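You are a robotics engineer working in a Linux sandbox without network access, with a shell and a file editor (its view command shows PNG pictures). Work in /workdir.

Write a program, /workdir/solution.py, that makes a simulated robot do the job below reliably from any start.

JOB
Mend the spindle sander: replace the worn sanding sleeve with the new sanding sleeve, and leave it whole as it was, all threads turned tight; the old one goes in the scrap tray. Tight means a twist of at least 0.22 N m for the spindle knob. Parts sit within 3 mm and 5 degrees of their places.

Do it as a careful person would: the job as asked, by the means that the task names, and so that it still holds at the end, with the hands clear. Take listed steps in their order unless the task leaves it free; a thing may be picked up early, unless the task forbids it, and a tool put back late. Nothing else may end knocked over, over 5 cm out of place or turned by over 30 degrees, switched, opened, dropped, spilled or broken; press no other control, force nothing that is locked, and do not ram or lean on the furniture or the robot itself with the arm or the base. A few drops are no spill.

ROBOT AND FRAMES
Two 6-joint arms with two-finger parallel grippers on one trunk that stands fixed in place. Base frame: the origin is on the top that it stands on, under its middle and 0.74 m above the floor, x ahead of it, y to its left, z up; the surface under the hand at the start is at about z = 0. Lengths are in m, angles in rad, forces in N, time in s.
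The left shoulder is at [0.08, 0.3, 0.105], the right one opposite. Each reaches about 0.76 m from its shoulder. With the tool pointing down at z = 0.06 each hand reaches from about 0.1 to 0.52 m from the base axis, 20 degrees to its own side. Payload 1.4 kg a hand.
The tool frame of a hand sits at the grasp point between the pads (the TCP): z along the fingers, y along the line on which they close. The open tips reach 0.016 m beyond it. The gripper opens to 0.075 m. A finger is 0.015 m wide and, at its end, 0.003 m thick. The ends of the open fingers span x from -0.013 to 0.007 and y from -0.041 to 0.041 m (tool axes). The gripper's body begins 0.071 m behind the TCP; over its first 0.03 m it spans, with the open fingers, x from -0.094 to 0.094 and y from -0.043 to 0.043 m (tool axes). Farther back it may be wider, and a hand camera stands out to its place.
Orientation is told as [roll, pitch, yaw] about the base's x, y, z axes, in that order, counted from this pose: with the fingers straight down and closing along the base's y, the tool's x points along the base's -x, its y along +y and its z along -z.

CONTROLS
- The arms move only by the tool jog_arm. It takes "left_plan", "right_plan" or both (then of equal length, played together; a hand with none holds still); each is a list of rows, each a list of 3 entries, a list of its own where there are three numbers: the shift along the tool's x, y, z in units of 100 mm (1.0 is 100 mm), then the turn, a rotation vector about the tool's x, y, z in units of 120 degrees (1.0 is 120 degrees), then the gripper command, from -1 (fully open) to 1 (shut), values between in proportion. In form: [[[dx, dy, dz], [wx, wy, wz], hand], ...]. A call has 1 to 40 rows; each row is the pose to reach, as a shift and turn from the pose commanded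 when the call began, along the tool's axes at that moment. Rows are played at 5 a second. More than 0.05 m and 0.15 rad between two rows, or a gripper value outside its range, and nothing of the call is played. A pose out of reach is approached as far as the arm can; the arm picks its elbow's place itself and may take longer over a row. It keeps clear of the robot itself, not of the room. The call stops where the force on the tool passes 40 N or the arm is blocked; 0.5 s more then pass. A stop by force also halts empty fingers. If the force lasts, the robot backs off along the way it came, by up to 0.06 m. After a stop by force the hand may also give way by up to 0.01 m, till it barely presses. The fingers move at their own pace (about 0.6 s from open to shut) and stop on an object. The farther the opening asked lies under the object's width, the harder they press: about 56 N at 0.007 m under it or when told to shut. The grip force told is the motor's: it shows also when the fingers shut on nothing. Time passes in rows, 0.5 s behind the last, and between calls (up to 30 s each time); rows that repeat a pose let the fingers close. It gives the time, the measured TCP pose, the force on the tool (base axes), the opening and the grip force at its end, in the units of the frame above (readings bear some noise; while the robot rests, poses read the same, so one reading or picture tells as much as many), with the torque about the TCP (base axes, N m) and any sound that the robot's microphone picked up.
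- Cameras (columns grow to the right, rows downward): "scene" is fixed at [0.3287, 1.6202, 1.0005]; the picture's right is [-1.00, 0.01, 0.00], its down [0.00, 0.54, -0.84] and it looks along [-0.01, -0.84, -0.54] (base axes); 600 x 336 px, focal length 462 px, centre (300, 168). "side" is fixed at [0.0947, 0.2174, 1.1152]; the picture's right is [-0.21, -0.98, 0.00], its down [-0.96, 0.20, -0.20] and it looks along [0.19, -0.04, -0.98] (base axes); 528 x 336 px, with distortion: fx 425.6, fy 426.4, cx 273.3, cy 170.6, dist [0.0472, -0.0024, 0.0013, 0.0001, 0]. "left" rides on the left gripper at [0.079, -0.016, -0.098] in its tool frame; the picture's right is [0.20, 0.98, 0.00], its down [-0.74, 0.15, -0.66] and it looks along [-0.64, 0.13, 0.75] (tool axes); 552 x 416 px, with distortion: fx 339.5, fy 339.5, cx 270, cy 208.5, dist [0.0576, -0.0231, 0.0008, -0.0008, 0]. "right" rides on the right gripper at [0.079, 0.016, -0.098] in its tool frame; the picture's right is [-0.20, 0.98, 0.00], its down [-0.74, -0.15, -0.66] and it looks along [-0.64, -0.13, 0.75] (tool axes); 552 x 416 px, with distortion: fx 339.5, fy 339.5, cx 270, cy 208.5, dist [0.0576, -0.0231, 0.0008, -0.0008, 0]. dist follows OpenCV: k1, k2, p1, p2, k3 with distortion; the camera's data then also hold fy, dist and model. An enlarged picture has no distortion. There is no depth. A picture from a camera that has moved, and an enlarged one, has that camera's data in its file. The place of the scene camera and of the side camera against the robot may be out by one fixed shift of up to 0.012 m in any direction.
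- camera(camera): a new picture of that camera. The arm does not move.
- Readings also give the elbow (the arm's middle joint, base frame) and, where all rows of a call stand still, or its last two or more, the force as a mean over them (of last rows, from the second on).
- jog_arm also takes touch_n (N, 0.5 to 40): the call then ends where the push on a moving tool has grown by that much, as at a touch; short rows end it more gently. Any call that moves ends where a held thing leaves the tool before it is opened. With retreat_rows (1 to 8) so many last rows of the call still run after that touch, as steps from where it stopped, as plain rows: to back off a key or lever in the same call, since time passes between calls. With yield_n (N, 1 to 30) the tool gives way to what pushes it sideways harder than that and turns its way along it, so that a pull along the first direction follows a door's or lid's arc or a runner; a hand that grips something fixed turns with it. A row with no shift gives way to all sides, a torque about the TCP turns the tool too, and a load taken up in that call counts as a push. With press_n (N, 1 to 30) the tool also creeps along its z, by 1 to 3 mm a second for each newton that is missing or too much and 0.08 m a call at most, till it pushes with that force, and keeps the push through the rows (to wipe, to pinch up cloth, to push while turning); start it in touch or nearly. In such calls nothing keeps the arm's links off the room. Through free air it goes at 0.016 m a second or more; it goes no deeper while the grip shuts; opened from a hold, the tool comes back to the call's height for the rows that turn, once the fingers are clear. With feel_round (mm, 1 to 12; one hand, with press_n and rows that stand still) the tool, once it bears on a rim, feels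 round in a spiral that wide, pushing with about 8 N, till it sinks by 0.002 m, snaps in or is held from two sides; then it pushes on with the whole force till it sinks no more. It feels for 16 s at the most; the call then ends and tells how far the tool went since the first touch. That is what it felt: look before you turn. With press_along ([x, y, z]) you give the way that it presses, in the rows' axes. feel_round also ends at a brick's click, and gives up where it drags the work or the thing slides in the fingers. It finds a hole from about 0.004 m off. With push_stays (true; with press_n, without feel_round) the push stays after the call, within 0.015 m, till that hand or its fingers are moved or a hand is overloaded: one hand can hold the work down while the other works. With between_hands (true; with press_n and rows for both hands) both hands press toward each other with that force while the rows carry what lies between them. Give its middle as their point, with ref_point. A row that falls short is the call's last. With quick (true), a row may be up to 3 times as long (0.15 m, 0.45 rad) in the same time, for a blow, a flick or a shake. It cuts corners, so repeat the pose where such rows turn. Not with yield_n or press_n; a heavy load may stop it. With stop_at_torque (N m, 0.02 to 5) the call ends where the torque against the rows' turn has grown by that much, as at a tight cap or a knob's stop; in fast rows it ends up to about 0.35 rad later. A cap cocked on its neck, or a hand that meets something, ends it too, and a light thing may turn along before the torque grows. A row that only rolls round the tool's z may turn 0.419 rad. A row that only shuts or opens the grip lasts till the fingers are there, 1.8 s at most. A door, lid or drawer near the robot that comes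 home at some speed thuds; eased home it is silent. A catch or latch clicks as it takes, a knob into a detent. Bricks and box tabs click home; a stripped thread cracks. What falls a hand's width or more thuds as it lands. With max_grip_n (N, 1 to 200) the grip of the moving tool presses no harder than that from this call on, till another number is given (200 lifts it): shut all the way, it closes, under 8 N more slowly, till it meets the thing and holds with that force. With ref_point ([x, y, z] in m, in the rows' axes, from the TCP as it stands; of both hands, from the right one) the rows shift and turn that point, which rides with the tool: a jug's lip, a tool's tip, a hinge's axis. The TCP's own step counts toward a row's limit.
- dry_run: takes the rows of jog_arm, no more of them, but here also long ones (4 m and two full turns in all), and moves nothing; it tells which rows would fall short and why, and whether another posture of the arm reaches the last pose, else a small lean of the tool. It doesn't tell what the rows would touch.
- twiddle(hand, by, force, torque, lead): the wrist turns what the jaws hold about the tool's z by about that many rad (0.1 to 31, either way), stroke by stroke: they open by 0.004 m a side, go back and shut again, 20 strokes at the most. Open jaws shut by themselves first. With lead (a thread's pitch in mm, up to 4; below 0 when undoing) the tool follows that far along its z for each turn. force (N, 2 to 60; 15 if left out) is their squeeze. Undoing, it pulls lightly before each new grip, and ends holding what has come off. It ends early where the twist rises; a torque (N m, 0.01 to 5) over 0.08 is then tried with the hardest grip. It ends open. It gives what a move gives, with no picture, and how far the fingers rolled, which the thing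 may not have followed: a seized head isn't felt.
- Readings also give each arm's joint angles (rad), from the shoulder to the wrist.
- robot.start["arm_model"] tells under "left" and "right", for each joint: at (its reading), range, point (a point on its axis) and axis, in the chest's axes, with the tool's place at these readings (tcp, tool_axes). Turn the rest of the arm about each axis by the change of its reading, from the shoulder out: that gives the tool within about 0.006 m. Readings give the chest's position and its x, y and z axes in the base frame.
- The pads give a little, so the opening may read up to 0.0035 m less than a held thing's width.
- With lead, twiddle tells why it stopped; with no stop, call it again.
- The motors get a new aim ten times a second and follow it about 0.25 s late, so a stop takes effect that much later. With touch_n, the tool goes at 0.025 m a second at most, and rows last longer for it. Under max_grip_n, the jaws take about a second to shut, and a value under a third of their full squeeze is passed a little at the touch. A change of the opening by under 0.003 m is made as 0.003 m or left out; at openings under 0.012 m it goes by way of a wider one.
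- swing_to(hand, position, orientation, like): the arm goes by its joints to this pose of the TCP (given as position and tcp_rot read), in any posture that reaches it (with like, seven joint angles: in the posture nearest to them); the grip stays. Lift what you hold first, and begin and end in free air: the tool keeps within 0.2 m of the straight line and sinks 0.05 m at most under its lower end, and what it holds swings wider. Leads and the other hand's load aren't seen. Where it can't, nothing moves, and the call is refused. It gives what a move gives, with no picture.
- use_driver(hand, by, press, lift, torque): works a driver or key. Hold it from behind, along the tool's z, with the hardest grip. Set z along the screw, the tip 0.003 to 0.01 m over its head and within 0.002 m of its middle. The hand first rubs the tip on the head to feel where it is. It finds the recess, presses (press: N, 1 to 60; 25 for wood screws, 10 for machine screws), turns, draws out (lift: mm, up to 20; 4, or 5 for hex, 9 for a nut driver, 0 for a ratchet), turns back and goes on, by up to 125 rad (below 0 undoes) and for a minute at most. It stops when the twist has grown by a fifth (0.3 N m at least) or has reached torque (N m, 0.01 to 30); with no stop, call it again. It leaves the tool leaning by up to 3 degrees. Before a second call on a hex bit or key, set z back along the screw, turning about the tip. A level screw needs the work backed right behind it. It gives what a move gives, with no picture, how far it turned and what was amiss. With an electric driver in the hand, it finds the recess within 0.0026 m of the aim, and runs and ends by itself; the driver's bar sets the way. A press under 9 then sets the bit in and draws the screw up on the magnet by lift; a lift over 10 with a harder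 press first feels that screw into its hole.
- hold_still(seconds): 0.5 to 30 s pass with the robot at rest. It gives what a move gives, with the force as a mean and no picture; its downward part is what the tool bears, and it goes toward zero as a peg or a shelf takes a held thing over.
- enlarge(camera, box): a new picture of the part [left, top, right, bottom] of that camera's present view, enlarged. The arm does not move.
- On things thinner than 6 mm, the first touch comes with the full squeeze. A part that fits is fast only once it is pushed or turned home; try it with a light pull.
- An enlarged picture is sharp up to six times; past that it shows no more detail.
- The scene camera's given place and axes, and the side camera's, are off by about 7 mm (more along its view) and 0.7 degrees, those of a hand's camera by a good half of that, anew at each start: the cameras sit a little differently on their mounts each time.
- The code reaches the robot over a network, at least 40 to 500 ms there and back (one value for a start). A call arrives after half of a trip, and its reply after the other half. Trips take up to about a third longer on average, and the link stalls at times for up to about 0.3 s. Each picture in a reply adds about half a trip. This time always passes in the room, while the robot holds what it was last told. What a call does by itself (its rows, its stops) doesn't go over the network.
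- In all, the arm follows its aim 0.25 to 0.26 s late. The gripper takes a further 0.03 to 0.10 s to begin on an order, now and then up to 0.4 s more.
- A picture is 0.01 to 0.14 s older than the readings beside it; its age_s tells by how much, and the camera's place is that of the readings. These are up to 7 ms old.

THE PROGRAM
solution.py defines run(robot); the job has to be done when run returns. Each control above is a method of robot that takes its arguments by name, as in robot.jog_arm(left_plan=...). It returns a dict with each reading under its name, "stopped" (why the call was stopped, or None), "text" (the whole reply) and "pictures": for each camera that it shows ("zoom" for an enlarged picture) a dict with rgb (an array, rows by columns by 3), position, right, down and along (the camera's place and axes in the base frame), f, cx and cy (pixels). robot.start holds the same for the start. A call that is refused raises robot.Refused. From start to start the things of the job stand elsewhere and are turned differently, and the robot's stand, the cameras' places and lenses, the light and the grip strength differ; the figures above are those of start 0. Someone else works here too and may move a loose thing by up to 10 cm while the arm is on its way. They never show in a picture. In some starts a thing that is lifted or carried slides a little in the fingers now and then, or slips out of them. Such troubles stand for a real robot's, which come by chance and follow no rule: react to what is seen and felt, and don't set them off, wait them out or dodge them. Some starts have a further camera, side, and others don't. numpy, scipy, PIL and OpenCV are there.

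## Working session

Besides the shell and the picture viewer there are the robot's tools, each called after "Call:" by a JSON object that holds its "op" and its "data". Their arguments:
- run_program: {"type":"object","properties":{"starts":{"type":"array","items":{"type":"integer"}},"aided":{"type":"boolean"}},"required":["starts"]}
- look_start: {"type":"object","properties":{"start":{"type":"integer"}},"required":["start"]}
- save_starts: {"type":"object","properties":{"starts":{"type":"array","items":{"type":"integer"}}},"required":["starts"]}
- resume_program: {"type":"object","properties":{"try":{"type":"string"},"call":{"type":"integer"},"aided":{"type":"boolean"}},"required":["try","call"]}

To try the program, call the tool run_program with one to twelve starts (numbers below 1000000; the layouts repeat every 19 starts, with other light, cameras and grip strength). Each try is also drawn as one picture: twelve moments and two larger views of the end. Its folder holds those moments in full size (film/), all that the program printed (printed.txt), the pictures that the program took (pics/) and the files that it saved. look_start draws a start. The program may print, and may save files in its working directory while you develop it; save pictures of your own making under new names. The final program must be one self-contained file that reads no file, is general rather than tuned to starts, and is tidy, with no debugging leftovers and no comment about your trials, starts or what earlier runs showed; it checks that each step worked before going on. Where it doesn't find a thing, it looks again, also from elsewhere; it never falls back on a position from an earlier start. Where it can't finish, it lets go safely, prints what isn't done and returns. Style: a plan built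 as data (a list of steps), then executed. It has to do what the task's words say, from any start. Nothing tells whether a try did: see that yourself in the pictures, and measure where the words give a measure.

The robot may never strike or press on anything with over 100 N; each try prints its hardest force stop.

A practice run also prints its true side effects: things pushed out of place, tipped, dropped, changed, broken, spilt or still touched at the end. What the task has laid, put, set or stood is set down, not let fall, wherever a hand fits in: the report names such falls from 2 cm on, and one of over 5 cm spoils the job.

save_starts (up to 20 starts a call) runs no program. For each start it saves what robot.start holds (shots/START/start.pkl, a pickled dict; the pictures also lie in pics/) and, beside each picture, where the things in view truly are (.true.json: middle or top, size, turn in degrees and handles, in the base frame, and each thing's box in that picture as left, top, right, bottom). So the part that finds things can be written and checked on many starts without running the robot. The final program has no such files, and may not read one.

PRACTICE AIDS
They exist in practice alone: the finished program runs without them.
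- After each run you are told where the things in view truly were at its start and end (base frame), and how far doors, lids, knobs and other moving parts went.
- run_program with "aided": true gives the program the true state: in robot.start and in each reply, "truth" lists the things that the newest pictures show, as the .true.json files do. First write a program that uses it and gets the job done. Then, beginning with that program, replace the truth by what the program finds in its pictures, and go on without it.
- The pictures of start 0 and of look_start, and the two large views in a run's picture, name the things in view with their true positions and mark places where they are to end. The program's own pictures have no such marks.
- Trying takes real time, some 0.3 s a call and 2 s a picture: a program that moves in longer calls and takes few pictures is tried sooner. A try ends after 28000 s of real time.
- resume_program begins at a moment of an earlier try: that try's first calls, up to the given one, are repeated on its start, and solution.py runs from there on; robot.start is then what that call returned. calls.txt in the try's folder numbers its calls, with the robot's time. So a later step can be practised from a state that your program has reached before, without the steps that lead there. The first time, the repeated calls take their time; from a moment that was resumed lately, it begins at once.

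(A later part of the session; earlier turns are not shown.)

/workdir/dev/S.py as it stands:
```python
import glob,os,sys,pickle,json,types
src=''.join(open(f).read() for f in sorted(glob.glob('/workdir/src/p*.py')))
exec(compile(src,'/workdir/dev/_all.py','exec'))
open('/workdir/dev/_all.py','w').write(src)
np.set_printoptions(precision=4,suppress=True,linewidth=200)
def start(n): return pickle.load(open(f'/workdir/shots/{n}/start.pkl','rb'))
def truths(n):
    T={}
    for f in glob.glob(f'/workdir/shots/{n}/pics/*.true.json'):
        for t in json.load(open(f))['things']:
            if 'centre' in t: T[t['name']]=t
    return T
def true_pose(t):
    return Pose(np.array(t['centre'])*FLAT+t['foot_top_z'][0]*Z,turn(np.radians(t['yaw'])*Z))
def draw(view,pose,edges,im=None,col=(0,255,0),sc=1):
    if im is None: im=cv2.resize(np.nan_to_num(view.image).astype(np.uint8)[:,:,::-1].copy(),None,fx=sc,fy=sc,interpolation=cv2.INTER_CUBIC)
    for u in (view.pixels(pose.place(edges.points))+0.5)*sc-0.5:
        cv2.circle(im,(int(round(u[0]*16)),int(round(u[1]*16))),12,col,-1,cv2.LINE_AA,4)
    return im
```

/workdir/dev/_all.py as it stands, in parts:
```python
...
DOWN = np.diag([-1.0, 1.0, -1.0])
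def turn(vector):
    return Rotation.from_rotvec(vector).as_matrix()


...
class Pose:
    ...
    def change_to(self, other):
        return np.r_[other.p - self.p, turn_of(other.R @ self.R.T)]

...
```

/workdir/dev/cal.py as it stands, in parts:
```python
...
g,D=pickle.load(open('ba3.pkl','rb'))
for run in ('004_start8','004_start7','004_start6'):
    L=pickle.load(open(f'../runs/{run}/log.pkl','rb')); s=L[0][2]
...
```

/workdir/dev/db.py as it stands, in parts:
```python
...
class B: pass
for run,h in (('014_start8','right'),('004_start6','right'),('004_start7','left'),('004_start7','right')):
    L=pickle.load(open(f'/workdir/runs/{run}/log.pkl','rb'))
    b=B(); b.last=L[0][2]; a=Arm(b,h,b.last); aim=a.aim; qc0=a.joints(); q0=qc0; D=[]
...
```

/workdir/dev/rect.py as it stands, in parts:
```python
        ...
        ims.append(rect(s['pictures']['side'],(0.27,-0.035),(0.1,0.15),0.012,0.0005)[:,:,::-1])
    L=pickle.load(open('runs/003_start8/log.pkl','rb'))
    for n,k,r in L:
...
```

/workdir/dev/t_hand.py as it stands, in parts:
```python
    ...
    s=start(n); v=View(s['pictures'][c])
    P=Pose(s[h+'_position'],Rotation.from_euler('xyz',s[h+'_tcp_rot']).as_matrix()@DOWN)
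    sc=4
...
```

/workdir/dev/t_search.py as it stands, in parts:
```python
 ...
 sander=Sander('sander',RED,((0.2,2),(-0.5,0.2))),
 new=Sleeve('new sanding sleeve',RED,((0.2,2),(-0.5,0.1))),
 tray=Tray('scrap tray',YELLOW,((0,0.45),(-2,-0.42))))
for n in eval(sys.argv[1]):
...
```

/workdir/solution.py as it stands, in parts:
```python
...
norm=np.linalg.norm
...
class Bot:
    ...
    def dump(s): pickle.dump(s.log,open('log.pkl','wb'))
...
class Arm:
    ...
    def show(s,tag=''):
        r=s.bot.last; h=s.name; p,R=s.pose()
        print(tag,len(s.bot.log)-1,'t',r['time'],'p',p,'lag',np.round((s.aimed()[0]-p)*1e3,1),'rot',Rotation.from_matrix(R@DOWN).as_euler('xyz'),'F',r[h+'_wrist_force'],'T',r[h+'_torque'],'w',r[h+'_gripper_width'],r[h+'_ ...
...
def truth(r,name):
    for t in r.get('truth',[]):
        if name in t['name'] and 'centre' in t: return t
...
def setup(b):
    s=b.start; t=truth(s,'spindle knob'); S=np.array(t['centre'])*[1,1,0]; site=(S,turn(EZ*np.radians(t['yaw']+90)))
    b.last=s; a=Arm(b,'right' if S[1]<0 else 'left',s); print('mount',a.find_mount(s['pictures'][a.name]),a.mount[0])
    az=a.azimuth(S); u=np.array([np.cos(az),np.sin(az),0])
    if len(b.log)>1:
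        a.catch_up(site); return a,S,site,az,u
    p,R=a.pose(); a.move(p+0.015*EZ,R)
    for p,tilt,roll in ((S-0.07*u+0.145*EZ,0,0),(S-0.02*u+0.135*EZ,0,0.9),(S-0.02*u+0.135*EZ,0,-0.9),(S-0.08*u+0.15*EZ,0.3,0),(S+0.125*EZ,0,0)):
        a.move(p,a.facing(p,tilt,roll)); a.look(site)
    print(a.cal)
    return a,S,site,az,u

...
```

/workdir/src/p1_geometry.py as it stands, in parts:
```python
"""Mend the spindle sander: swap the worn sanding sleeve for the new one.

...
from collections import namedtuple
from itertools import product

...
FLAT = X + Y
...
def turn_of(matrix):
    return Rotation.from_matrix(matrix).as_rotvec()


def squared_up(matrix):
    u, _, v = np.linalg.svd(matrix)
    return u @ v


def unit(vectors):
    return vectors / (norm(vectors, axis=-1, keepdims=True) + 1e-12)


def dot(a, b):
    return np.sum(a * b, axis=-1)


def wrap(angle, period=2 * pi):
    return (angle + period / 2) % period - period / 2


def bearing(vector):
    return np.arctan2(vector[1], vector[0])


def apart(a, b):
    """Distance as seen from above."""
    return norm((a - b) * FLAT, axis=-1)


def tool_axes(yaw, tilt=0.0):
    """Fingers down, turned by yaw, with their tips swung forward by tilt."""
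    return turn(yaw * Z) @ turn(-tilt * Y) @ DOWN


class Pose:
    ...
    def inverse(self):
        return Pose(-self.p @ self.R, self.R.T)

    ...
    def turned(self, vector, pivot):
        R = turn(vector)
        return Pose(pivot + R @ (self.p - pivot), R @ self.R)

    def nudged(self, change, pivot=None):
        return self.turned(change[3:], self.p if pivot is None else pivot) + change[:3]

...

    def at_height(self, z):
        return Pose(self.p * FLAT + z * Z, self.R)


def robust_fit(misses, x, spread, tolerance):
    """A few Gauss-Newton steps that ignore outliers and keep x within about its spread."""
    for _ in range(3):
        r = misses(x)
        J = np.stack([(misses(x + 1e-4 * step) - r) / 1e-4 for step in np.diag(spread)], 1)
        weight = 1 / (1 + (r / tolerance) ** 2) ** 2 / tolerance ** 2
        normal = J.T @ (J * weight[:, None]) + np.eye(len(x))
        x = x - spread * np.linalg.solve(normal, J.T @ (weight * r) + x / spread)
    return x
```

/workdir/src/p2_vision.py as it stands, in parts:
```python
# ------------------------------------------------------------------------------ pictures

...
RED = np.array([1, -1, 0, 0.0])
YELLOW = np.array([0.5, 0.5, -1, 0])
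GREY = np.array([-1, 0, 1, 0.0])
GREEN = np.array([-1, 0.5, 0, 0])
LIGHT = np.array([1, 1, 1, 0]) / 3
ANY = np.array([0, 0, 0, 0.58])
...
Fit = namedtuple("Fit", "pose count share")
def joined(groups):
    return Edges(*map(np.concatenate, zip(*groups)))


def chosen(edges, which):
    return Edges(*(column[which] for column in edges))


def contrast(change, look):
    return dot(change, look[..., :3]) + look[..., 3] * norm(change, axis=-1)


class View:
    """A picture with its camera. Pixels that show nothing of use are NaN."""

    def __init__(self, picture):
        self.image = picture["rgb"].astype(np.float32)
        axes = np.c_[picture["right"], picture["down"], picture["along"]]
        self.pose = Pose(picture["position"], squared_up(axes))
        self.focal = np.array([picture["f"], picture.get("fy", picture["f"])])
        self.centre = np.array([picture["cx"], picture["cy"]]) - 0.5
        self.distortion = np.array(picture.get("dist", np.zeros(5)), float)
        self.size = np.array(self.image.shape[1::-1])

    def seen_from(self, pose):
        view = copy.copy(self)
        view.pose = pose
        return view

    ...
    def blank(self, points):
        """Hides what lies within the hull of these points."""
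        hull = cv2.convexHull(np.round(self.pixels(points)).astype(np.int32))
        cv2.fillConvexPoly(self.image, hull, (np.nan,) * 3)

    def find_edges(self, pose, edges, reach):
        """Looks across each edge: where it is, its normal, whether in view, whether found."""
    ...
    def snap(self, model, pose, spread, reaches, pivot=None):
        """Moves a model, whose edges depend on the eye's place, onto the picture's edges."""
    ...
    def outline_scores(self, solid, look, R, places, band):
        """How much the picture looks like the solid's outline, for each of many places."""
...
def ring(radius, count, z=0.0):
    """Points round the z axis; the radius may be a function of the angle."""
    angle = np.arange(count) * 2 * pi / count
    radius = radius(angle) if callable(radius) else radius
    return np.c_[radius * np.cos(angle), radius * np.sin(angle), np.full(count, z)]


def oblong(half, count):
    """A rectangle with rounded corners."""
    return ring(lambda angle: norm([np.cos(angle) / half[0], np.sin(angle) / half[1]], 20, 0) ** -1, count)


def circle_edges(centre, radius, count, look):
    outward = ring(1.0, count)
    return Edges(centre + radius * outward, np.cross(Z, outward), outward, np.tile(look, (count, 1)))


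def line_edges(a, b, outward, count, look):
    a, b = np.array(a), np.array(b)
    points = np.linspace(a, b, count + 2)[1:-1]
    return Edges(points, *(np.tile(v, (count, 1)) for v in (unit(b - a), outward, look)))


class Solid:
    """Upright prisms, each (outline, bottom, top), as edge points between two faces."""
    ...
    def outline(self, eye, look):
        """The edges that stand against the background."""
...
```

```bash
cd /workdir; cat > dev/t_aim.py <<'E'
from S import *
for run in ('003_start8','004_start6','004_start7','004_start8'):
    L=pickle.load(open(f'/workdir/runs/{run}/log.pkl','rb'))
    for h in('left','right'):
        rd=lambda r:Pose(r[h+'_position'],Rotation.from_euler('xyz',r[h+'_tcp_rot']).as_matrix()@DOWN)
        aim=rd(L[0][2]); E=[]
        for n,k,r in L[1:]:
            if n=='jog_arm' and h+'_plan' in k:
                row=k[h+'_plan'][-1]; aim=aim@Pose(np.array(row[0])/10,turn(np.array(row[1])*2*pi/3))
                if r['stopped']: break
                E.append(rd(r).change_to(aim)*1e3)
        if E: print(run,h,L[0][2][h+'_position'],len(E),np.mean(E,0).round(1),np.std(E,0).round(1))
E
cd dev; python t_aim.py
```

```text
003_start8 left [0.3966, 0.2971, 0.117] 2 [ -2.8  -3.4  -1.5 -13.8  23.2 -27.8] [ 3.1  2.1  0.1 12.5 15.6 21.7]
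003_start8 right [0.397, -0.2969, 0.1246] 54 [ 0.1  0.1 -0.1 -1.2 -0.   0.9] [0.6 0.6 1.  2.8 2.4 1.5]
004_start6 right [0.3975, -0.297, 0.1205] 41 [-0.1  0.4 -2.2  0.4  0.5  1.3] [0.8 1.  4.2 2.9 3.  3.8]
004_start7 left [0.3955, 0.2971, 0.1152] 41 [-4.8  3.  -6.5  5.4  9.2 -1.8] [ 7.2  3.9 12.7  7.8 14.8  5. ]
004_start8 right [0.397, -0.2969, 0.1246] 41 [ 0.2  0.2  0.1 -1.3 -0.6  1.3] [0.8 1.  1.1 3.5 4.4 3.7]
```

```bash
cd /workdir; cat > src/p3_things.py <<'E'
# ------------------------------------------------------------------------------ things

PLATE_TOP, PLATE_HALF = 0.014, (0.0659, 0.1359)
DRUM_TOP, ROD_TOP = 0.059, 0.073
TRAY_FLOOR, TRAY_RIM, TRAY_HALF = 0.004, 0.04, (0.0825, 0.0675)
PITCH = 0.00125


def plate_edges(eye):
    """The red ring, green label, screws and rim of the sander's plate, round the spindle's foot."""
    top = PLATE_TOP * Z
    label = np.array([[-0.038, 0.05, 0], [-0.012, 0.05, 0], [-0.012, 0.12, 0], [-0.038, 0.12, 0]]) + top
    groups = [circle_edges(top, 0.042, 72, RED)]
    groups += [line_edges(label[i], label[(i + 1) % 4], outward, count, GREEN)
               for i, (outward, count) in enumerate([(-Y, 6), (X, 14), (Y, 6), (-X, 14)])]
    groups += [circle_edges(top + [x, y, 0], 0.0048, 12, LIGHT)
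               for x, y in product((-0.0541, 0.0541), (-0.1243, 0.1243))]
    for outward, along in ((X, Y), (-X, Y), (Y, X), (-Y, X)):
        out, length = (abs(axis[:2] @ PLATE_HALF) for axis in (outward, along))
        rims = [(out, PLATE_TOP), (out + 0.0041, 0.0064), (out + 0.0041, 0.001)]
        out, z = max(rims, key=lambda rim: (rim[0] - eye @ outward) / (eye[2] - rim[1]))
        middle = out * outward + z * Z
        groups.append(line_edges(middle - length * along, middle + length * along, outward,
                                 round(length * 300), GREY))
    return joined(groups)


class Thing:
    """Something to find. Its frame lies in the middle of its foot, z up its axis.

    Its look tells how it stands out; its tint bounds the logarithms of red and blue over green.
    """
    step = 0.005            # of the search grid
    enough = 0.5            # the share of its edges that must show
    pose = None             # where it was last seen

    def __init__(self, name, look, tint):
        self.name, self.look, self.tint = name, look, tint
        self.rough, self.fine = self.solid(12), self.solid(48)

    def edges(self, eye):
        return self.fine.outline(eye, self.look + 0.4 * ANY)

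    def rests(self):
        """The ways it can lie on a level top, with its middle over the origin."""
        return [Pose()]

    def tint_fits(self, view, pose):
        """Whether its colour, where that shows best, is the right one."""
        edges = self.fine.outline(pose.inverse().place(view.pose.p), self.look)
        inside = [edges.points - depth * edges.outward for depth in (0.001, 0.003, 0.006)]
        tones = view.tones(pose.place(np.concatenate(inside)))
        tones = tones[np.isfinite(tones[:, 0])]
        if len(tones) < 20:
            return False
        red, green, blue = np.median(tones[np.argsort(-contrast(tones, self.look))[:len(tones) // 3]], axis=0)
        return all(low < more < high for more, (low, high) in zip((red - green, blue - green), self.tint))

    def fit(self, view, pose, spread):
        """Fits it to the picture; the spread tells how far each of its six freedoms may be out."""
        pixels = max(spread[:3]) * view.focal[0] / norm(pose.p - view.pose.p)
        reaches = [reach for reach in (20, 13, 8, 5) if reach < 2 * pixels] + [3, 3]
        fit = view.snap(self.edges, pose, spread, reaches)
        return fit if self.tint_fits(view, fit.pose) else fit._replace(share=0)

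    def refine(self, view, pose):
        """Slides and turns it on its support till it fits."""
        return self.fit(view, pose, [self.step, self.step, 0.002, 0.01, 0.01, 0.15])

    def search(self, view, middle, half, level):
        """The best fit anywhere in a square; level gives the height of the support at a place."""
        span = np.arange(-half, half + 1e-6, self.step)
        places = middle * FLAT + np.array(list(product(span, span, [0])))
        places[:, 2] = level(places)
        places = places[np.all(abs(view.pixels(places) - view.size / 2) < view.size * 0.6, axis=1)]
        guesses = []
        for rest in self.rests() * (len(places) > 0):
            scores = view.outline_scores(self.rough, self.look, rest.R, places + rest.p, 0.6 * self.step)
            for _ in range(3):
                best = places[np.argmax(scores)]
                guesses.append((scores.max(), rest + best))
                scores[apart(places, best) < 4 * self.step] = -1
        guesses.sort(key=lambda guess: -guess[0])
        return best_fit(self.refine(view, pose) for _, pose in guesses[:6])


class Sander(Thing):
    """Sought by the red ring on its plate."""
    enough = 0.4

    def solid(self, count):
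        return Solid((ring(0.042, 2 * count), PLATE_TOP - 0.001, PLATE_TOP))

    def edges(self, eye):
        return plate_edges(eye)

    def refine(self, view, pose):
        plate = Solid((oblong(PLATE_HALF, 48), 0, PLATE_TOP))
        yaw = max(np.arange(0, pi, 0.05),
                  key=lambda yaw: view.outline_scores(plate, GREY, turn(yaw * Z), pose.p[None], 0.008)[0])
        return best_fit(self.fit(view, Pose(pose.p, turn((yaw + end) * Z)), [0.02, 0.02, 0.01, 0.06, 0.06, 0.1])
                        for end in (0, pi))


class Tray(Thing):
    step, enough = 0.012, 0.35

    def solid(self, count):
        return Solid((oblong(TRAY_HALF, 2 * count), 0, TRAY_RIM))

    def rests(self):
        return [Pose(R=turn(yaw * Z)) for yaw in np.arange(0, pi, pi / 12)]


class Part(Thing):
    """A part of the spindle. Its foot meets the spindle at the height mouth and goes down to seat."""
    grip_yaws = np.arange(24) * pi / 12
    bite = 0.0              # how far beyond the TCP it is gripped

    def grip(self, height, tilt, yaw=0.0):
        """The tool's pose, in the part's frame, when it grips the part."""
        axes = tool_axes(yaw, tilt)
        return Pose(height * Z - self.bite * axes[:, 2], axes)


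class Sleeve(Part):
    radius, bore, height = 0.022, 0.0196, 0.051
    mouth, seat = DRUM_TOP, 0.008
    width, force = 0.0416, 15
    holds = list(product((0.034, 0.052), (0, 0.2, 0.4, -0.3, 0.6, -0.5)))

    def solid(self, count):
        return Solid((ring(self.radius, count), 0, self.height))

    def edges(self, eye):
        end = self.height * Z * (eye[2] > self.height / 2)
        rim = circle_edges(end, self.radius, 48, LIGHT)
        rim = chosen(rim, dot(rim.outward, eye - rim.points) > 0)
        opening = [rim, circle_edges(end, self.bore, 48, -LIGHT)] * (not 0 < eye[2] < self.height)
        return joined([super().edges(eye)] + opening)


class Washer(Part):
    radius, bore, height = 0.0235, 0.0046, 0.004
    mouth, seat = ROD_TOP, DRUM_TOP
    width, force, bite = 0.045, 20, 0.013
    holds = list(product([0.0], (0, 0.2, -0.2, 0.4)))
    step = 0.003

    def solid(self, count):
        return Solid((ring(self.radius, max(count, 20)), 0, self.height))

    def edges(self, eye):
        rim = circle_edges(self.height * Z, self.radius, 48, ANY)
        rim = chosen(rim, dot(rim.outward, eye - rim.points) > 0)
        return joined([self.fine.outline(eye, ANY), rim, circle_edges(self.height * Z, self.bore, 20, ANY)])


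class Knob(Part):
    radius, hub, neck, height = 0.02, 0.009, 0.014, 0.028
    mouth, seat, tight = ROD_TOP, 0.07, 0.063
    width, force = 0.031, 30
    holds = list(product([0.022], (0, 0.2, 0.4, -0.3)))
    grip_yaws = pi / 4 + np.arange(4) * pi / 2

    def solid(self, count):
        star = ring(lambda angle: 0.01775 + 0.00225 * np.cos(4 * angle), max(count, 16))
        return Solid((star, self.neck, self.height), (ring(self.hub, count * 2 // 3), 0, self.neck))

    def rests(self):
        return [Pose(R=turn(yaw * Z)) for yaw in np.arange(0, pi / 2, pi / 12)]


E
cat > src/p4_arm.py <<'E'
# ------------------------------------------------------------------------------ arms

OPEN = 0.075
TIPS_CLEAR, LOAD_CLEAR = 0.104, 0.086       # heights for travelling over the spindle
CONTACT = 0.0045                            # a hand that stays this far above its aim bears on something

# The outline of an open finger, and the corners of the hand camera, in the tool frame.
FINGER = np.array([[-94, 64, -57], [-48.23, 39.6, -34.19], [-16.41, 37.47, 0.91], [-3.84, 37.45, 14.83],
                   [6.32, 37.47, 14.87], [7.12, 40.04, 15.31], [7.16, 44.91, -12.22], [7.16, 63.65, -56.97]]) / 1000
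CAMERA = np.array(list(product((0.07, 0.1), (-0.03, 0.03), (-0.088, -0.11))))


class Trouble(Exception):
    """Something went otherwise than planned."""


def fingers(opening):
    finger = FINGER + (opening - OPEN) / 2 * Y
    return finger, finger * [1, -1, 1]


def finger_edges(eye):
    return joined([line_edges(a, b, side * unit(np.cross(b - a, a - eye)), count, -LIGHT)
                   for side, corners in zip((1, -1), fingers(OPEN))
                   for a, b, count in zip(corners[1:], corners[2:], (10, 10, 5, 2, 12, 10))])


def hand_points(opening):
    return np.concatenate([CAMERA] + [np.linspace(finger[:-1], finger[1:], 4).reshape(-1, 3)
                                      for finger in fingers(opening)])


class Arm:
    """One arm, commanded in true poses: what the readings miss is learnt from the hand camera."""
    JOINTS = [0, 1, 3, 4, 5, 6]
    # The errors are six joint offsets, a shift of the foot and the sag of four joints.
    USUAL = np.r_[np.zeros(9), 0.035, 0, 0.07, 0.04]
    SPREAD = np.r_[0.05, np.full(5, 0.035), 0.02, 0.02, 0.01, 0.04, 0.03, 0.06, 0.04]

    def __init__(self, robot, name):
        self.robot, self.name = robot, name
        model, chest = robot.start["arm_model"][name], np.array(robot.start["chest position"])
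        self.zero, self.limits, points, axes = (np.array(model[key])[self.JOINTS]
                                                for key in ("at", "range", "point", "axis"))
        self.points, self.axes = points + chest, unit(axes)
        self.tool = Pose(model["tcp"] + chest, squared_up(np.transpose(model["tool_axes"])))
        self.errors, self.trim, self.sightings = np.zeros(13), np.zeros(6), []
        self.grip, self.load, self.hold = -1.0, None, Pose()
        self.note(robot.start)
        self.aim = self.joints
        view = View(robot.start["pictures"][name])
        seen = view.snap(finger_edges, self.read(self.joints), [0.004] * 3 + [0.005] * 3,
                         (30, 20, 12, 6, 3), view.pose.p)
        self.mount = seen.pose.inverse() @ view.pose

    # Kinematics

    def chain(self, joints):
        """The tool's pose as the robot reckons it, with the joints' axes and a point on each."""
        link, axes, points = Pose(), [], []
        for axis, point, R in zip(self.axes, self.points, turn(self.axes * (joints - self.zero)[:, None])):
            axes.append(link.R @ axis)
            points.append(link.place(point))
            link = link @ Pose(point - R @ point, R)
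        return link @ self.tool, np.array(axes), np.array(points)

    def read(self, joints):
        return self.chain(joints)[0]

    def modelled(self, joints, errors):
        tool, axes, points = self.chain(joints)
        errors = errors + self.USUAL
        levers = dot(axes, np.cross(Z, tool.place(-0.12 * Z) - points))
        return self.read(joints + errors[:6] + levers * np.r_[0, errors[9:], 0]) + errors[6:9]

    def true(self, joints):
        return self.modelled(joints, self.errors).nudged(self.trim)

    def solve(self, pose, joints, forward=None):
        """The joint angles for a pose, from a guess; None if there are none."""
        for _ in range(25):
            miss = (forward or self.true)(joints).change_to(pose)
            if norm(miss) < 3e-5:
                return joints
            tool, axes, points = self.chain(joints)
            J = np.c_[np.cross(axes, tool.p - points), axes].T
            step = np.linalg.solve(J.T @ J + 1e-6 * np.eye(6), J.T @ miss)
            joints = joints + step / max(1, abs(step).max() / 0.4)
        return None

    def posture(self, pose, margin=0.04):
        """Joint angles within their limits for a pose; None if it is out of reach."""
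        guess = np.array([bearing(pose.p - self.foot), 0.3, 1.6, 1.2, pi / 2, -self.roll(pose)])
        joints = self.solve(pose, guess)
        if joints is None or np.any(np.minimum(joints - self.limits[:, 0], self.limits[:, 1] - joints) < margin):
            return None
        return joints

    def roll(self, pose):
        """How far the hand is turned from facing away from the arm's foot."""
        return wrap(bearing(np.cross(pose.R[:, 1], Z)) - bearing(pose.p - self.foot))

    def facing(self, point, roll=0.0, tilt=0.0):
        return Pose(point, tool_axes(bearing(point - self.foot) + roll, tilt))

    @property
    def foot(self):
        return (self.points[0] + self.errors[6:9]) * FLAT

    @property
    def pose(self):
        return self.true(self.joints)

    @property
    def aimed(self):
        return self.true(self.aim)

    # Sensing

    def note(self, reply):
        angles, position, rotation, self.opening, self.torque = (
            reply[f"{self.name}_{key}"] for key in ("joint angles", "position", "tcp_rot", "gripper_width", "torque"))
        pose = Pose(position, Rotation.from_euler("xyz", rotation).as_matrix() @ DOWN)
        self.joints = self.solve(pose, np.array(angles)[self.JOINTS], self.read)

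    def view(self):
        view = View(self.robot.camera(camera=self.name)["pictures"][self.name]).seen_from(self.pose @ self.mount)
        for finger in fingers(self.opening):
            view.blank(self.pose.place(finger))
        return view

    def learn(self, pose):
        """Takes in where the tool has been seen to be."""
        def misses(errors):
            return np.concatenate([self.modelled(joints, errors).change_to(seen) / np.repeat([0.002, 0.008], 3)
                                   for joints, seen in self.sightings])

        if all(norm(self.joints - joints) > 0.15 for joints, _ in self.sightings):
            self.sightings.append((self.joints, pose))
            self.errors = robust_fit(misses, self.errors, self.SPREAD, 1, 30 if len(self.sightings) < 4 else 3)
        self.trim = self.modelled(self.joints, self.errors).change_to(pose)

    # Moving

    def rows(self, path):
        steps = (self.read(self.aim).inverse() @ self.read(joints) for joints in path)
        return {f"{self.name}_plan": [[list(step.p * 10), list(turn_of(step.R) / (2 * pi / 3)), self.grip]
                                      for step in steps]}

    def play(self, path, **options):
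        """Goes through these joint angles; tells whether a limit among the options ended that."""
        if any(joints is None for joints in path):
            raise Trouble(f"the {self.name} arm does not reach")
        for first in range(0, len(path), 40):
            part = path[first:first + 40]
            reply = self.robot.jog_arm(**self.rows(part), **options)
            self.note(reply)
            stop = reply["stopped"]
            self.aim = self.joints if stop else part[-1]
            if self.load and (self.opening < self.load.width / 3 or "left the tool" in str(stop)):
                self.load.pose = (self.pose @ self.hold).at_height(0)
                name, self.load, self.hold = self.load.name, None, Pose()
                raise Trouble(f"the {name} slipped out of the fingers")
            if stop and "stop_at_torque" not in options:
                raise Trouble(stop)
            if stop:
                return True
        return False

    def follow(self, poses, **options):
        path = [self.aim]
        for pose in poses:
            path.append(None if path[-1] is None else self.solve(pose, path[-1]))
        return self.play(path[1:], **options)

    def move(self, pose, step=0.02):
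        """In a straight line."""
        start = self.aimed
        change = start.change_to(pose)
        count = int(max(norm(change[:3]) / step, norm(change[3:]) / 0.13)) + 1
        self.follow([start.nudged(change * (i + 1) / count) for i in range(count)])

    def spin(self, angle, centre, rise=0.0, **options):
        """About the upright through a centre."""
        start, count = self.aimed, int(abs(angle) / 0.13) + 1
        return self.follow([start.turned(share * angle * Z, centre) + share * rise * Z
                            for share in np.arange(1, count + 1) / count], **options)

    def lifted(self, pose, hold=None):
        """The pose, raised till the hand, or the part held so, passes over everything."""
        if hold:
            return pose + max(LOAD_CLEAR - (pose @ hold).p[2], 0) * Z
        return pose + max(TIPS_CLEAR - pose.place(hand_points(OPEN))[:, 2].min(), 0) * Z

    def aloft(self, pose):
        return self.lifted(pose, self.load and self.hold)

    def rise(self):
        top = self.aloft(self.aimed)
        if top.p[2] > self.aimed.p[2] + 0.004:
            self.move(top, 0.012)

    def travel(self, pose):
        """Rises and goes by the joints to hover over a pose."""
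        self.rise()
        start, end = self.aim, self.posture(self.aloft(pose), 0)
        if end is None:
            raise Trouble(f"the {self.name} arm does not reach")
        poses = [self.true(joints) for joints in np.linspace(start, end, 11)]
        changes = np.array([a.change_to(b) for a, b in zip(poses, poses[1:])])
        count = int(10 * max(norm(changes[:, :3], axis=1).max() / 0.025, norm(changes[:, 3:], axis=1).max() / 0.12))
        path = np.linspace(start, end, count + 2)[1:]
        self.play([self.solve(self.aloft(self.true(joints)), joints) for joints in path])

    def miss(self, pose):
        """How far the held part's foot, or else the TCP, is from where it would be in that pose."""
        return (pose @ self.hold).p - (self.pose @ self.hold).p

    def settle(self, pose, tolerance=0.0006):
        """Goes to a pose nearby and makes up for the joints' softness and friction."""
        self.move(pose)
        for _ in range(5):
            if norm(self.miss(pose)) < tolerance:
                break
            self.move(self.aimed + 0.8 * self.miss(pose))

    def lower(self, pose, step=0.008):
        """Goes down to a pose or till something bears the hand; gives the height still left."""
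        slack = (self.pose.p - self.aimed.p)[2].clip(-0.001, 0.001)
        for _ in range(40):
            miss = self.miss(pose)
            if miss[2] > -0.0008 or (self.pose.p - self.aimed.p)[2] - slack > CONTACT:
                break
            self.move(self.aimed + np.maximum(miss, [-1, -1, -step]) * [0.6, 0.6, 1], 0.004)
        return -self.miss(pose)[2]

    def ease(self, press=0.001):
        """Bears only lightly on what is under it."""
        self.move(self.aimed.at_height(self.pose.p[2] - press))

    def open(self, opening=OPEN):
        self.load, self.hold, self.grip = None, Pose(), 1 - 2 * min(opening, OPEN) / OPEN
        if abs(self.opening - opening) > 0.003:
            self.play([self.aim] * 3)

    def close_on(self, part):
        self.grip = 1.0
        self.play([self.aim] * 3, max_grip_n=part.force)
        if abs(self.opening - part.width) > 0.004:
            self.open(self.opening + 0.02)
            raise Trouble(f"the fingers missed the {part.name}")
        self.load, self.hold = part, self.pose.inverse() @ part.pose

    def keeps_clear(self, postures):
        """Whether the robot would go through these postures without meeting its own body."""
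        stops = [self.aim] + postures
        path = np.concatenate([np.linspace(a, b, 6)[1:] for a, b in zip(stops, stops[1:])])
        return "fall short" not in self.robot.dry_run(**self.rows(path))["text"]


E
python - <<'E'
p='/workdir/src/p1_geometry.py'; s=open(p).read()
a=s.index('def robust_fit')
s=s[:a]+'''def robust_fit(misses, x, spread, noise, outlier=1):
    """A few Gauss-Newton steps that keep x near its spread and ignore misses of many times the noise."""
    for _ in range(3):
        r = misses(x)
        J = np.stack([(misses(x + 1e-4 * step) - r) / 1e-4 for step in np.diag(spread)], 1)
        weight = 1 / (1 + (r / noise / outlier) ** 2) ** 2 / noise ** 2
        normal = J.T @ (J * weight[:, None]) + np.eye(len(x))
        x = x - spread * np.linalg.solve(normal, J.T @ (weight * r) + x / spread)
    return x


'''
s=s.replace('''def apart(a, b):''','''def heading(angle):
    return np.array([np.cos(angle), np.sin(angle), 0])


def apart(a, b):''')
s=s.replace('''    def at_height(self, z):
        return Pose(self.p * FLAT + z * Z, self.R)
''','''    def at_height(self, z):
        return Pose(self.p * FLAT + z * Z, self.R)

    def upright(self):
        return Pose(self.p, turn(bearing(self.R[:, 0]) * Z))
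''')
open(p,'w').write(s)
p='/workdir/src/p2_vision.py'; s=open(p).read()
s=s.replace('''def contrast(change, look):''','''def best_fit(fits):
    return max(fits, key=lambda fit: fit.share, default=Fit(None, 0, 0))


def contrast(change, look):''')
s=s.replace('''        cv2.fillConvexPoly(self.image, hull, (np.nan,) * 3)
''','''        cv2.fillConvexPoly(self.image, hull, (np.nan,) * 3)
        cv2.polylines(self.image, [hull], True, (np.nan,) * 3, 5)
''')
open(p,'w').write(s)
E
cat > src/p5_job.py <<'E'
# ------------------------------------------------------------------------------ the job

LOOK_HEIGHT = 0.145
TIGHT = 0.42                # N m as read, which includes the wrist's own friction
NEUTRAL = ((-0.13, 0.13), (-0.13, 0.13))
SPOTS = np.array(list(product((-0.033, 0.033), (-0.1, 0.1), [PLATE_TOP])))      # for parts, on the plate
TRIES = np.r_[np.zeros((2, 3)), ring(0.0012, 4), ring(0.0022, 6)]               # to find a hole


class Job:
    def __init__(self, robot):
        self.robot = robot
        self.arms = [Arm(robot, name) for name in ("left", "right")]
        self.sander = Sander("sander", RED, ((0.3, 3), (-0.6, 0.2)))
        self.tray = Tray("scrap tray", YELLOW, ((-0.05, 0.45), (-3, -0.5)))
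        self.new = Sleeve("new sleeve", RED, ((0.4, 3), (-0.6, 0.1)))
        self.worn = Sleeve("worn sleeve", -LIGHT, ((-0.05, 0.35), (-0.3, 0.08)))
        self.washer = Washer("washer", GREY, NEUTRAL)
        self.knob = Knob("knob", -LIGHT, NEUTRAL)
        self.parts = [self.new, self.worn, self.washer, self.knob]

    # What is where

    @property
    def spindle(self):
        return self.sander.pose.p

    @property
    def worker(self):
        return self.nearest_arm(self.spindle)

    def nearest_arm(self, place):
        return min(self.arms, key=lambda arm: apart(arm.foot, place))

    def on_spindle(self, place):
        return self.sander.pose is not None and apart(place, self.spindle) < 0.01

    def within(self, thing, half, places):
        if thing.pose is None:
            return np.zeros(len(places), bool)
        return np.all(abs(thing.pose.inverse().place(places)[:, :2]) < half, axis=1)

    def level(self, places):
        """The height of what would bear a part at these places."""
        return np.select([self.within(self.sander, PLATE_HALF, places), self.within(self.tray, TRAY_HALF, places)],
                         [PLATE_TOP, TRAY_FLOOR])

    def heights(self, places, around):
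        """How high things stand at these places, apart from those at the point gripped."""
        rim = (self.within(self.tray, np.add(TRAY_HALF, 0.005), places)
               & ~self.within(self.tray, np.add(TRAY_HALF, -0.009), places))
        heights = np.where(rim, TRAY_RIM, self.level(places))
        posts = [(self.spindle, 0.02, ROD_TOP)]
        posts += [(part.pose.p, part.radius, part.pose.p[2] + part.height) for part in self.parts if part.pose]
        for middle, radius, top in posts:
            if apart(middle, around) > 0.01:
                heights = np.maximum(heights, (top + 0.006) * (apart(places, middle) < radius + 0.006))
        return heights

    def free_spots(self, part, arm):
        """Spots on the plate that no other part is on, the handiest for that arm first."""
        others = [other.pose.p for other in self.parts if other is not part and other.pose]
        spots = [spot for spot in self.sander.pose.place(SPOTS) if all(apart(spot, at) > 0.055 for at in others)]
        return sorted(spots, key=lambda spot: apart(spot, arm.foot))

    # Looking

    def look(self, arm):
        """A picture from the hand; where it shows the plate, that corrects the arm's pose."""
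        view = arm.view()
        if arm.sightings:
            close = len(arm.sightings) > 2
            spread = [0.002] * 3 + [0.007] * 3 if close else [0.008] * 3 + [0.03] * 3
            fit = view.snap(plate_edges, self.sander.pose, spread, (13, 9, 6, 4, 3)[close:], arm.pose.p)
            if fit.count >= 80:
                arm.learn(self.sander.pose @ fit.pose.inverse() @ arm.pose)
        return view.seen_from(arm.pose @ arm.mount)

    def search(self, thing, view, middle, half):
        if thing not in self.parts:
            return thing.search(view, middle, half, lambda places: 0)
        return thing.search(view, middle, half, lambda places: np.where(
            apart(places, self.spindle) < 0.03, np.nan, self.level(places)))

    def fit_on_spindle(self, part, view):
        return best_fit(part.fit(view, rest + self.spindle + z * Z, [0.001, 0.001, 0.003, 0.005, 0.005, 0.15])
                        for rest in part.rests()[::2] for z in {part.seat, min(part.seat, Knob.tight)})

    def sees(self, thing, view, place, half=0.16):
        """Whether the thing shows near a place. If so, its pose is noted."""
        fits = []
        if thing in self.parts and apart(place, self.spindle) < half:
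            fits.append(self.fit_on_spindle(thing, view))
        if half > 0.01 or not fits:
            fits.append(self.search(thing, view, place, half))
        fit = best_fit(fits)
        if fit.share >= thing.enough:
            thing.pose = fit.pose
        return fit.share >= thing.enough

    def viewpoints(self, arm, place):
        """Poses from which the hand camera sees the surroundings of a place, the handiest first."""
        for roll, back in product((0, 0.9, -0.9, 1.7, -1.7), (0.07, 0.14, 0.22, 0.3)):
            yaw = bearing(place - arm.foot) + roll
            pose = Pose(place - back * heading(yaw), tool_axes(yaw)).at_height(LOOK_HEIGHT)
            posture = arm.posture(pose) if 0.15 < apart(pose.p, arm.foot) < 0.33 and pose.p[0] > 0.1 else None
            if posture is not None and arm.keeps_clear([posture]):
                yield pose

    def hints(self, thing):
        """Where to look: where it was, where the fixed cameras see it, and then all over."""
        if thing.pose:
            yield thing.pose.p
        self.park()
        views = [View(self.robot.camera(camera=name)["pictures"][name])
                 for name in self.robot.start["pictures"] if name not in ("left", "right")]
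        fits = [self.search(thing, view, 0.3 * X, 0.7) for view in views]
        yield from (fit.pose.p for fit in sorted(fits, key=lambda fit: -fit.share) if fit.share > 0.2)
        for arm in self.arms:
            inward = -np.sign(arm.foot[1])
            for angle, distance in ((0.9, 0.3), (1, 0.14), (0.3, 0.36), (0, 0.16), (-0.4, 0.3), (-1, 0.2)):
                yield arm.foot + distance * heading(inward * angle)

    def locate(self, thing):
        """Finds a thing with a hand camera."""
        for place in self.hints(thing):
            arm = self.nearest_arm(place)
            for pose in islice(self.viewpoints(arm, place), 1):
                self.go(arm, pose)
                if self.sees(thing, self.look(arm), place):
                    return
        raise Trouble(f"the {thing.name} is nowhere to be seen")

    def find_sander(self):
        self.sander.pose = None
        self.locate(self.sander)
        self.sander.pose = self.sander.pose.upright().at_height(0)
        for part, z in ((self.worn, Sleeve.seat), (self.washer, Washer.seat), (self.knob, Knob.tight)):
            part.pose = self.sander.pose.at_height(z)

    def calibrate(self):
        """Lets each hand look at the plate from several sides."""
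        for arm in sorted(self.arms, key=lambda arm: -apart(arm.foot, self.spindle)):
            away = unit(self.spindle - arm.foot)
            distance = min(apart(self.spindle, arm.foot) - 0.02, 0.32)
            for back, roll, tilt in ((0.04, 0, 0), (0, -0.6, 0), (0.05, 0, 0.3), (0, 0.6, 0)):
                self.go(arm, arm.facing(arm.foot + (distance - back) * away + LOOK_HEIGHT * Z, roll, tilt))
                if arm.sightings:
                    self.look(arm)
                    continue
                fit = self.search(self.sander, arm.view(), self.spindle, 0.12)
                if fit.count >= 80 and norm(fit.pose.change_to(self.sander.pose)[3:]) < 0.4:
                    arm.learn(self.sander.pose @ fit.pose.inverse() @ arm.pose)
            if len(arm.sightings) < 3:
                raise Trouble(f"the {arm.name} hand does not see the plate well enough")

    # Handling

    def park(self, but=None):
        for arm in self.arms:
            pose = arm.facing(arm.foot + 0.18 * heading(0.4 * np.sign(arm.foot[1])) + 0.155 * Z)
            if arm is not but and norm(arm.pose.p - pose.p) > 0.03:
                arm.travel(pose)

    def go(self, arm, pose):
        self.park(but=arm)
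        arm.travel(pose)

    def workable(self, arm, part, poses, grip):
        """The first of the part's poses at which the arm can grip it so, with room, and lift it."""
        for pose in poses:
            tool = pose @ grip
            hand = tool.place(hand_points(part.width + 0.02))
            if np.any(hand[:, 2] < self.heights(hand, pose.p) - 0.005):
                continue
            hover = max(arm.lifted(tool), arm.lifted(tool, grip.inverse()), key=lambda hover: hover.p[2])
            postures = list(takewhile(lambda joints: joints is not None, map(arm.posture, (hover, tool))))
            if len(postures) == 2 and arm.keeps_clear(postures):
                return pose
        return None

    def turned_for(self, arm, part, pose, yaws, grip, roll=0.0):
        """The handiest of the ways to turn a part's frame about its axis that can be worked."""
        poses = [pose @ Pose(R=turn(yaw * Z)) for yaw in yaws]
        poses = [pose for pose in poses if abs(arm.roll(pose @ grip)) < 2.3]
        return self.workable(arm, part, sorted(poses, key=lambda pose: abs(arm.roll(pose @ grip) - roll)), grip)

    def target(self, arm, part, places, grip):
        """The pose to give a part at the first of these places that the arm can bring it to."""
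        for place in places:
            roll = pi / 2 * (part is self.knob and self.on_spindle(place))
            pose = self.turned_for(arm, part, Pose(place), Part.grip_yaws, grip, roll)
            if pose:
                return pose
        return None

    def plan(self, part, arms, places):
        """An arm, its pose to grip the part, and the part's pose at one of the places."""
        for (height, tilt), arm in product(part.holds, arms):
            grip = part.grip(height, tilt)
            start = self.turned_for(arm, part, part.pose, part.grip_yaws, grip)
            end = start and self.target(arm, part, places, grip)
            if end:
                return arm, start, grip, end
        return None

    def pick(self, arm, part, start, grip):
        """Takes the part, whose pose is about start, if it is still there."""
        self.go(arm, start @ grip)
        arm.open(part.width + 0.028)
        for near in (0.02, 0.006):
            if not self.sees(part, self.look(arm), start.p, near):
                raise Trouble(f"the {part.name} is not where it was")
            start = Pose(part.pose.p, start.R)
            if near > 0.01:
                arm.move((start @ grip).at_height(arm.pose.p[2]))
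                arm.move((start @ grip).at_height(start.p[2] + part.height + 0.026))
                if arm.lower(start @ grip) > 0.006:
                    raise Trouble(f"the fingers did not get down to the {part.name}")
        arm.move(arm.aimed + arm.miss(start @ grip) * FLAT)
        part.pose = start
        arm.close_on(part)
        self.lift(arm)

    def lift(self, arm):
        arm.move(arm.aimed + 0.014 * Z, 0.004)
        if (arm.aimed.p - arm.pose.p)[2] > 0.008:
            raise Trouble(f"the {arm.load.name} is stuck")
        arm.rise()

    def measure_hold(self, arm):
        """Looks at how the part lies in the fingers."""
        part, view = arm.load, self.look(arm).seen_from(arm.mount)
        spread = [0.004, 0.001, 0.004, 0.02, 0.08, 0.02]
        fit = part.fit(view, arm.hold, spread)
        if fit.share < 0.7:
            fit = best_fit([fit] + [part.fit(view, arm.hold + [x, 0, z], spread)
                                    for x, z in product((-0.006, 0, 0.006), (-0.006, 0, 0.006, 0.012))])
        if fit.share < part.enough:
            raise Trouble(f"the {part.name} lies askew in the fingers")
        arm.hold = fit.pose

    def set_down(self, arm, end):
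        part = arm.load
        tool = end @ arm.hold.inverse()
        arm.move(tool.at_height(arm.pose.p[2]))
        arm.move(tool + 0.03 * Z)
        if arm.lower(tool + -0.012 * Z) > 0.02:
            raise Trouble(f"something is in the way of the {part.name}")
        self.release(arm)

    def release(self, arm):
        part = arm.load
        part.pose = arm.pose @ arm.hold
        arm.ease()
        arm.open(part.width + 0.024)
        arm.rise()

    def insert(self, arm, end):
        """Lowers the held part onto the spindle, and tries again a little aside where it jams."""
        part = arm.load
        for aside in TRIES:
            above = end.at_height(part.mouth + 0.004) + aside
            arm.settle(above @ arm.hold.inverse(), 0.0015)
            self.measure_hold(arm)
            tool = above @ arm.hold.inverse()
            arm.settle(tool)
            left = arm.lower(tool + -min(0.016, above.p[2] - part.seat) * Z, 0.003)
            if part is self.knob and left < 0.0045 and self.engage(arm):
                return
            if part is not self.knob and left < 0.003 and arm.lower(end @ arm.hold.inverse() + -0.005 * Z) < 0.008:
                return
            arm.move(arm.aimed.at_height(tool.p[2] + 0.002))
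        raise Trouble(f"the {part.name} does not go onto the spindle")

    def bring(self, part, places, arms):
        """Takes a part to one of the places by one of the arms; the other may pass it on first."""
        for _ in range(4):
            holders = [arm for arm in self.arms if arm.load]
            if holders:
                arm = holders[0]
                end = self.target(arm, part, places(), arm.hold.inverse())
                if end is None:
                    raise Trouble(f"the {arm.name} arm cannot put the {part.name} down")
                direct = True
            else:
                plan = direct = self.plan(part, arms, places())
                plan = plan or self.plan(part, self.arms, self.free_spots(part, self.nearest_arm(places()[0])))
                if plan is None:
                    raise Trouble(f"no arm reaches the {part.name}")
                arm, start, grip, end = plan
                self.pick(arm, part, start, grip)
            self.put(arm, end)
            if direct:
                return
        raise Trouble(f"the {part.name} cannot be brought to its place")

    def put(self, arm, end):
        part = arm.load
        self.go(arm, end @ arm.hold.inverse())
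        if self.on_spindle(end.p):
            self.insert(arm, end)
            self.release(arm)
        else:
            self.measure_hold(arm)
            self.set_down(arm, end)
        if not self.sees(part, self.look(arm), end.p, 0.01):
            raise Trouble(f"the {part.name} is not where it was put")

    def lay_aside(self, part):
        self.bring(part, lambda: self.free_spots(part, self.worker), self.arms)

    def scrap(self, part):
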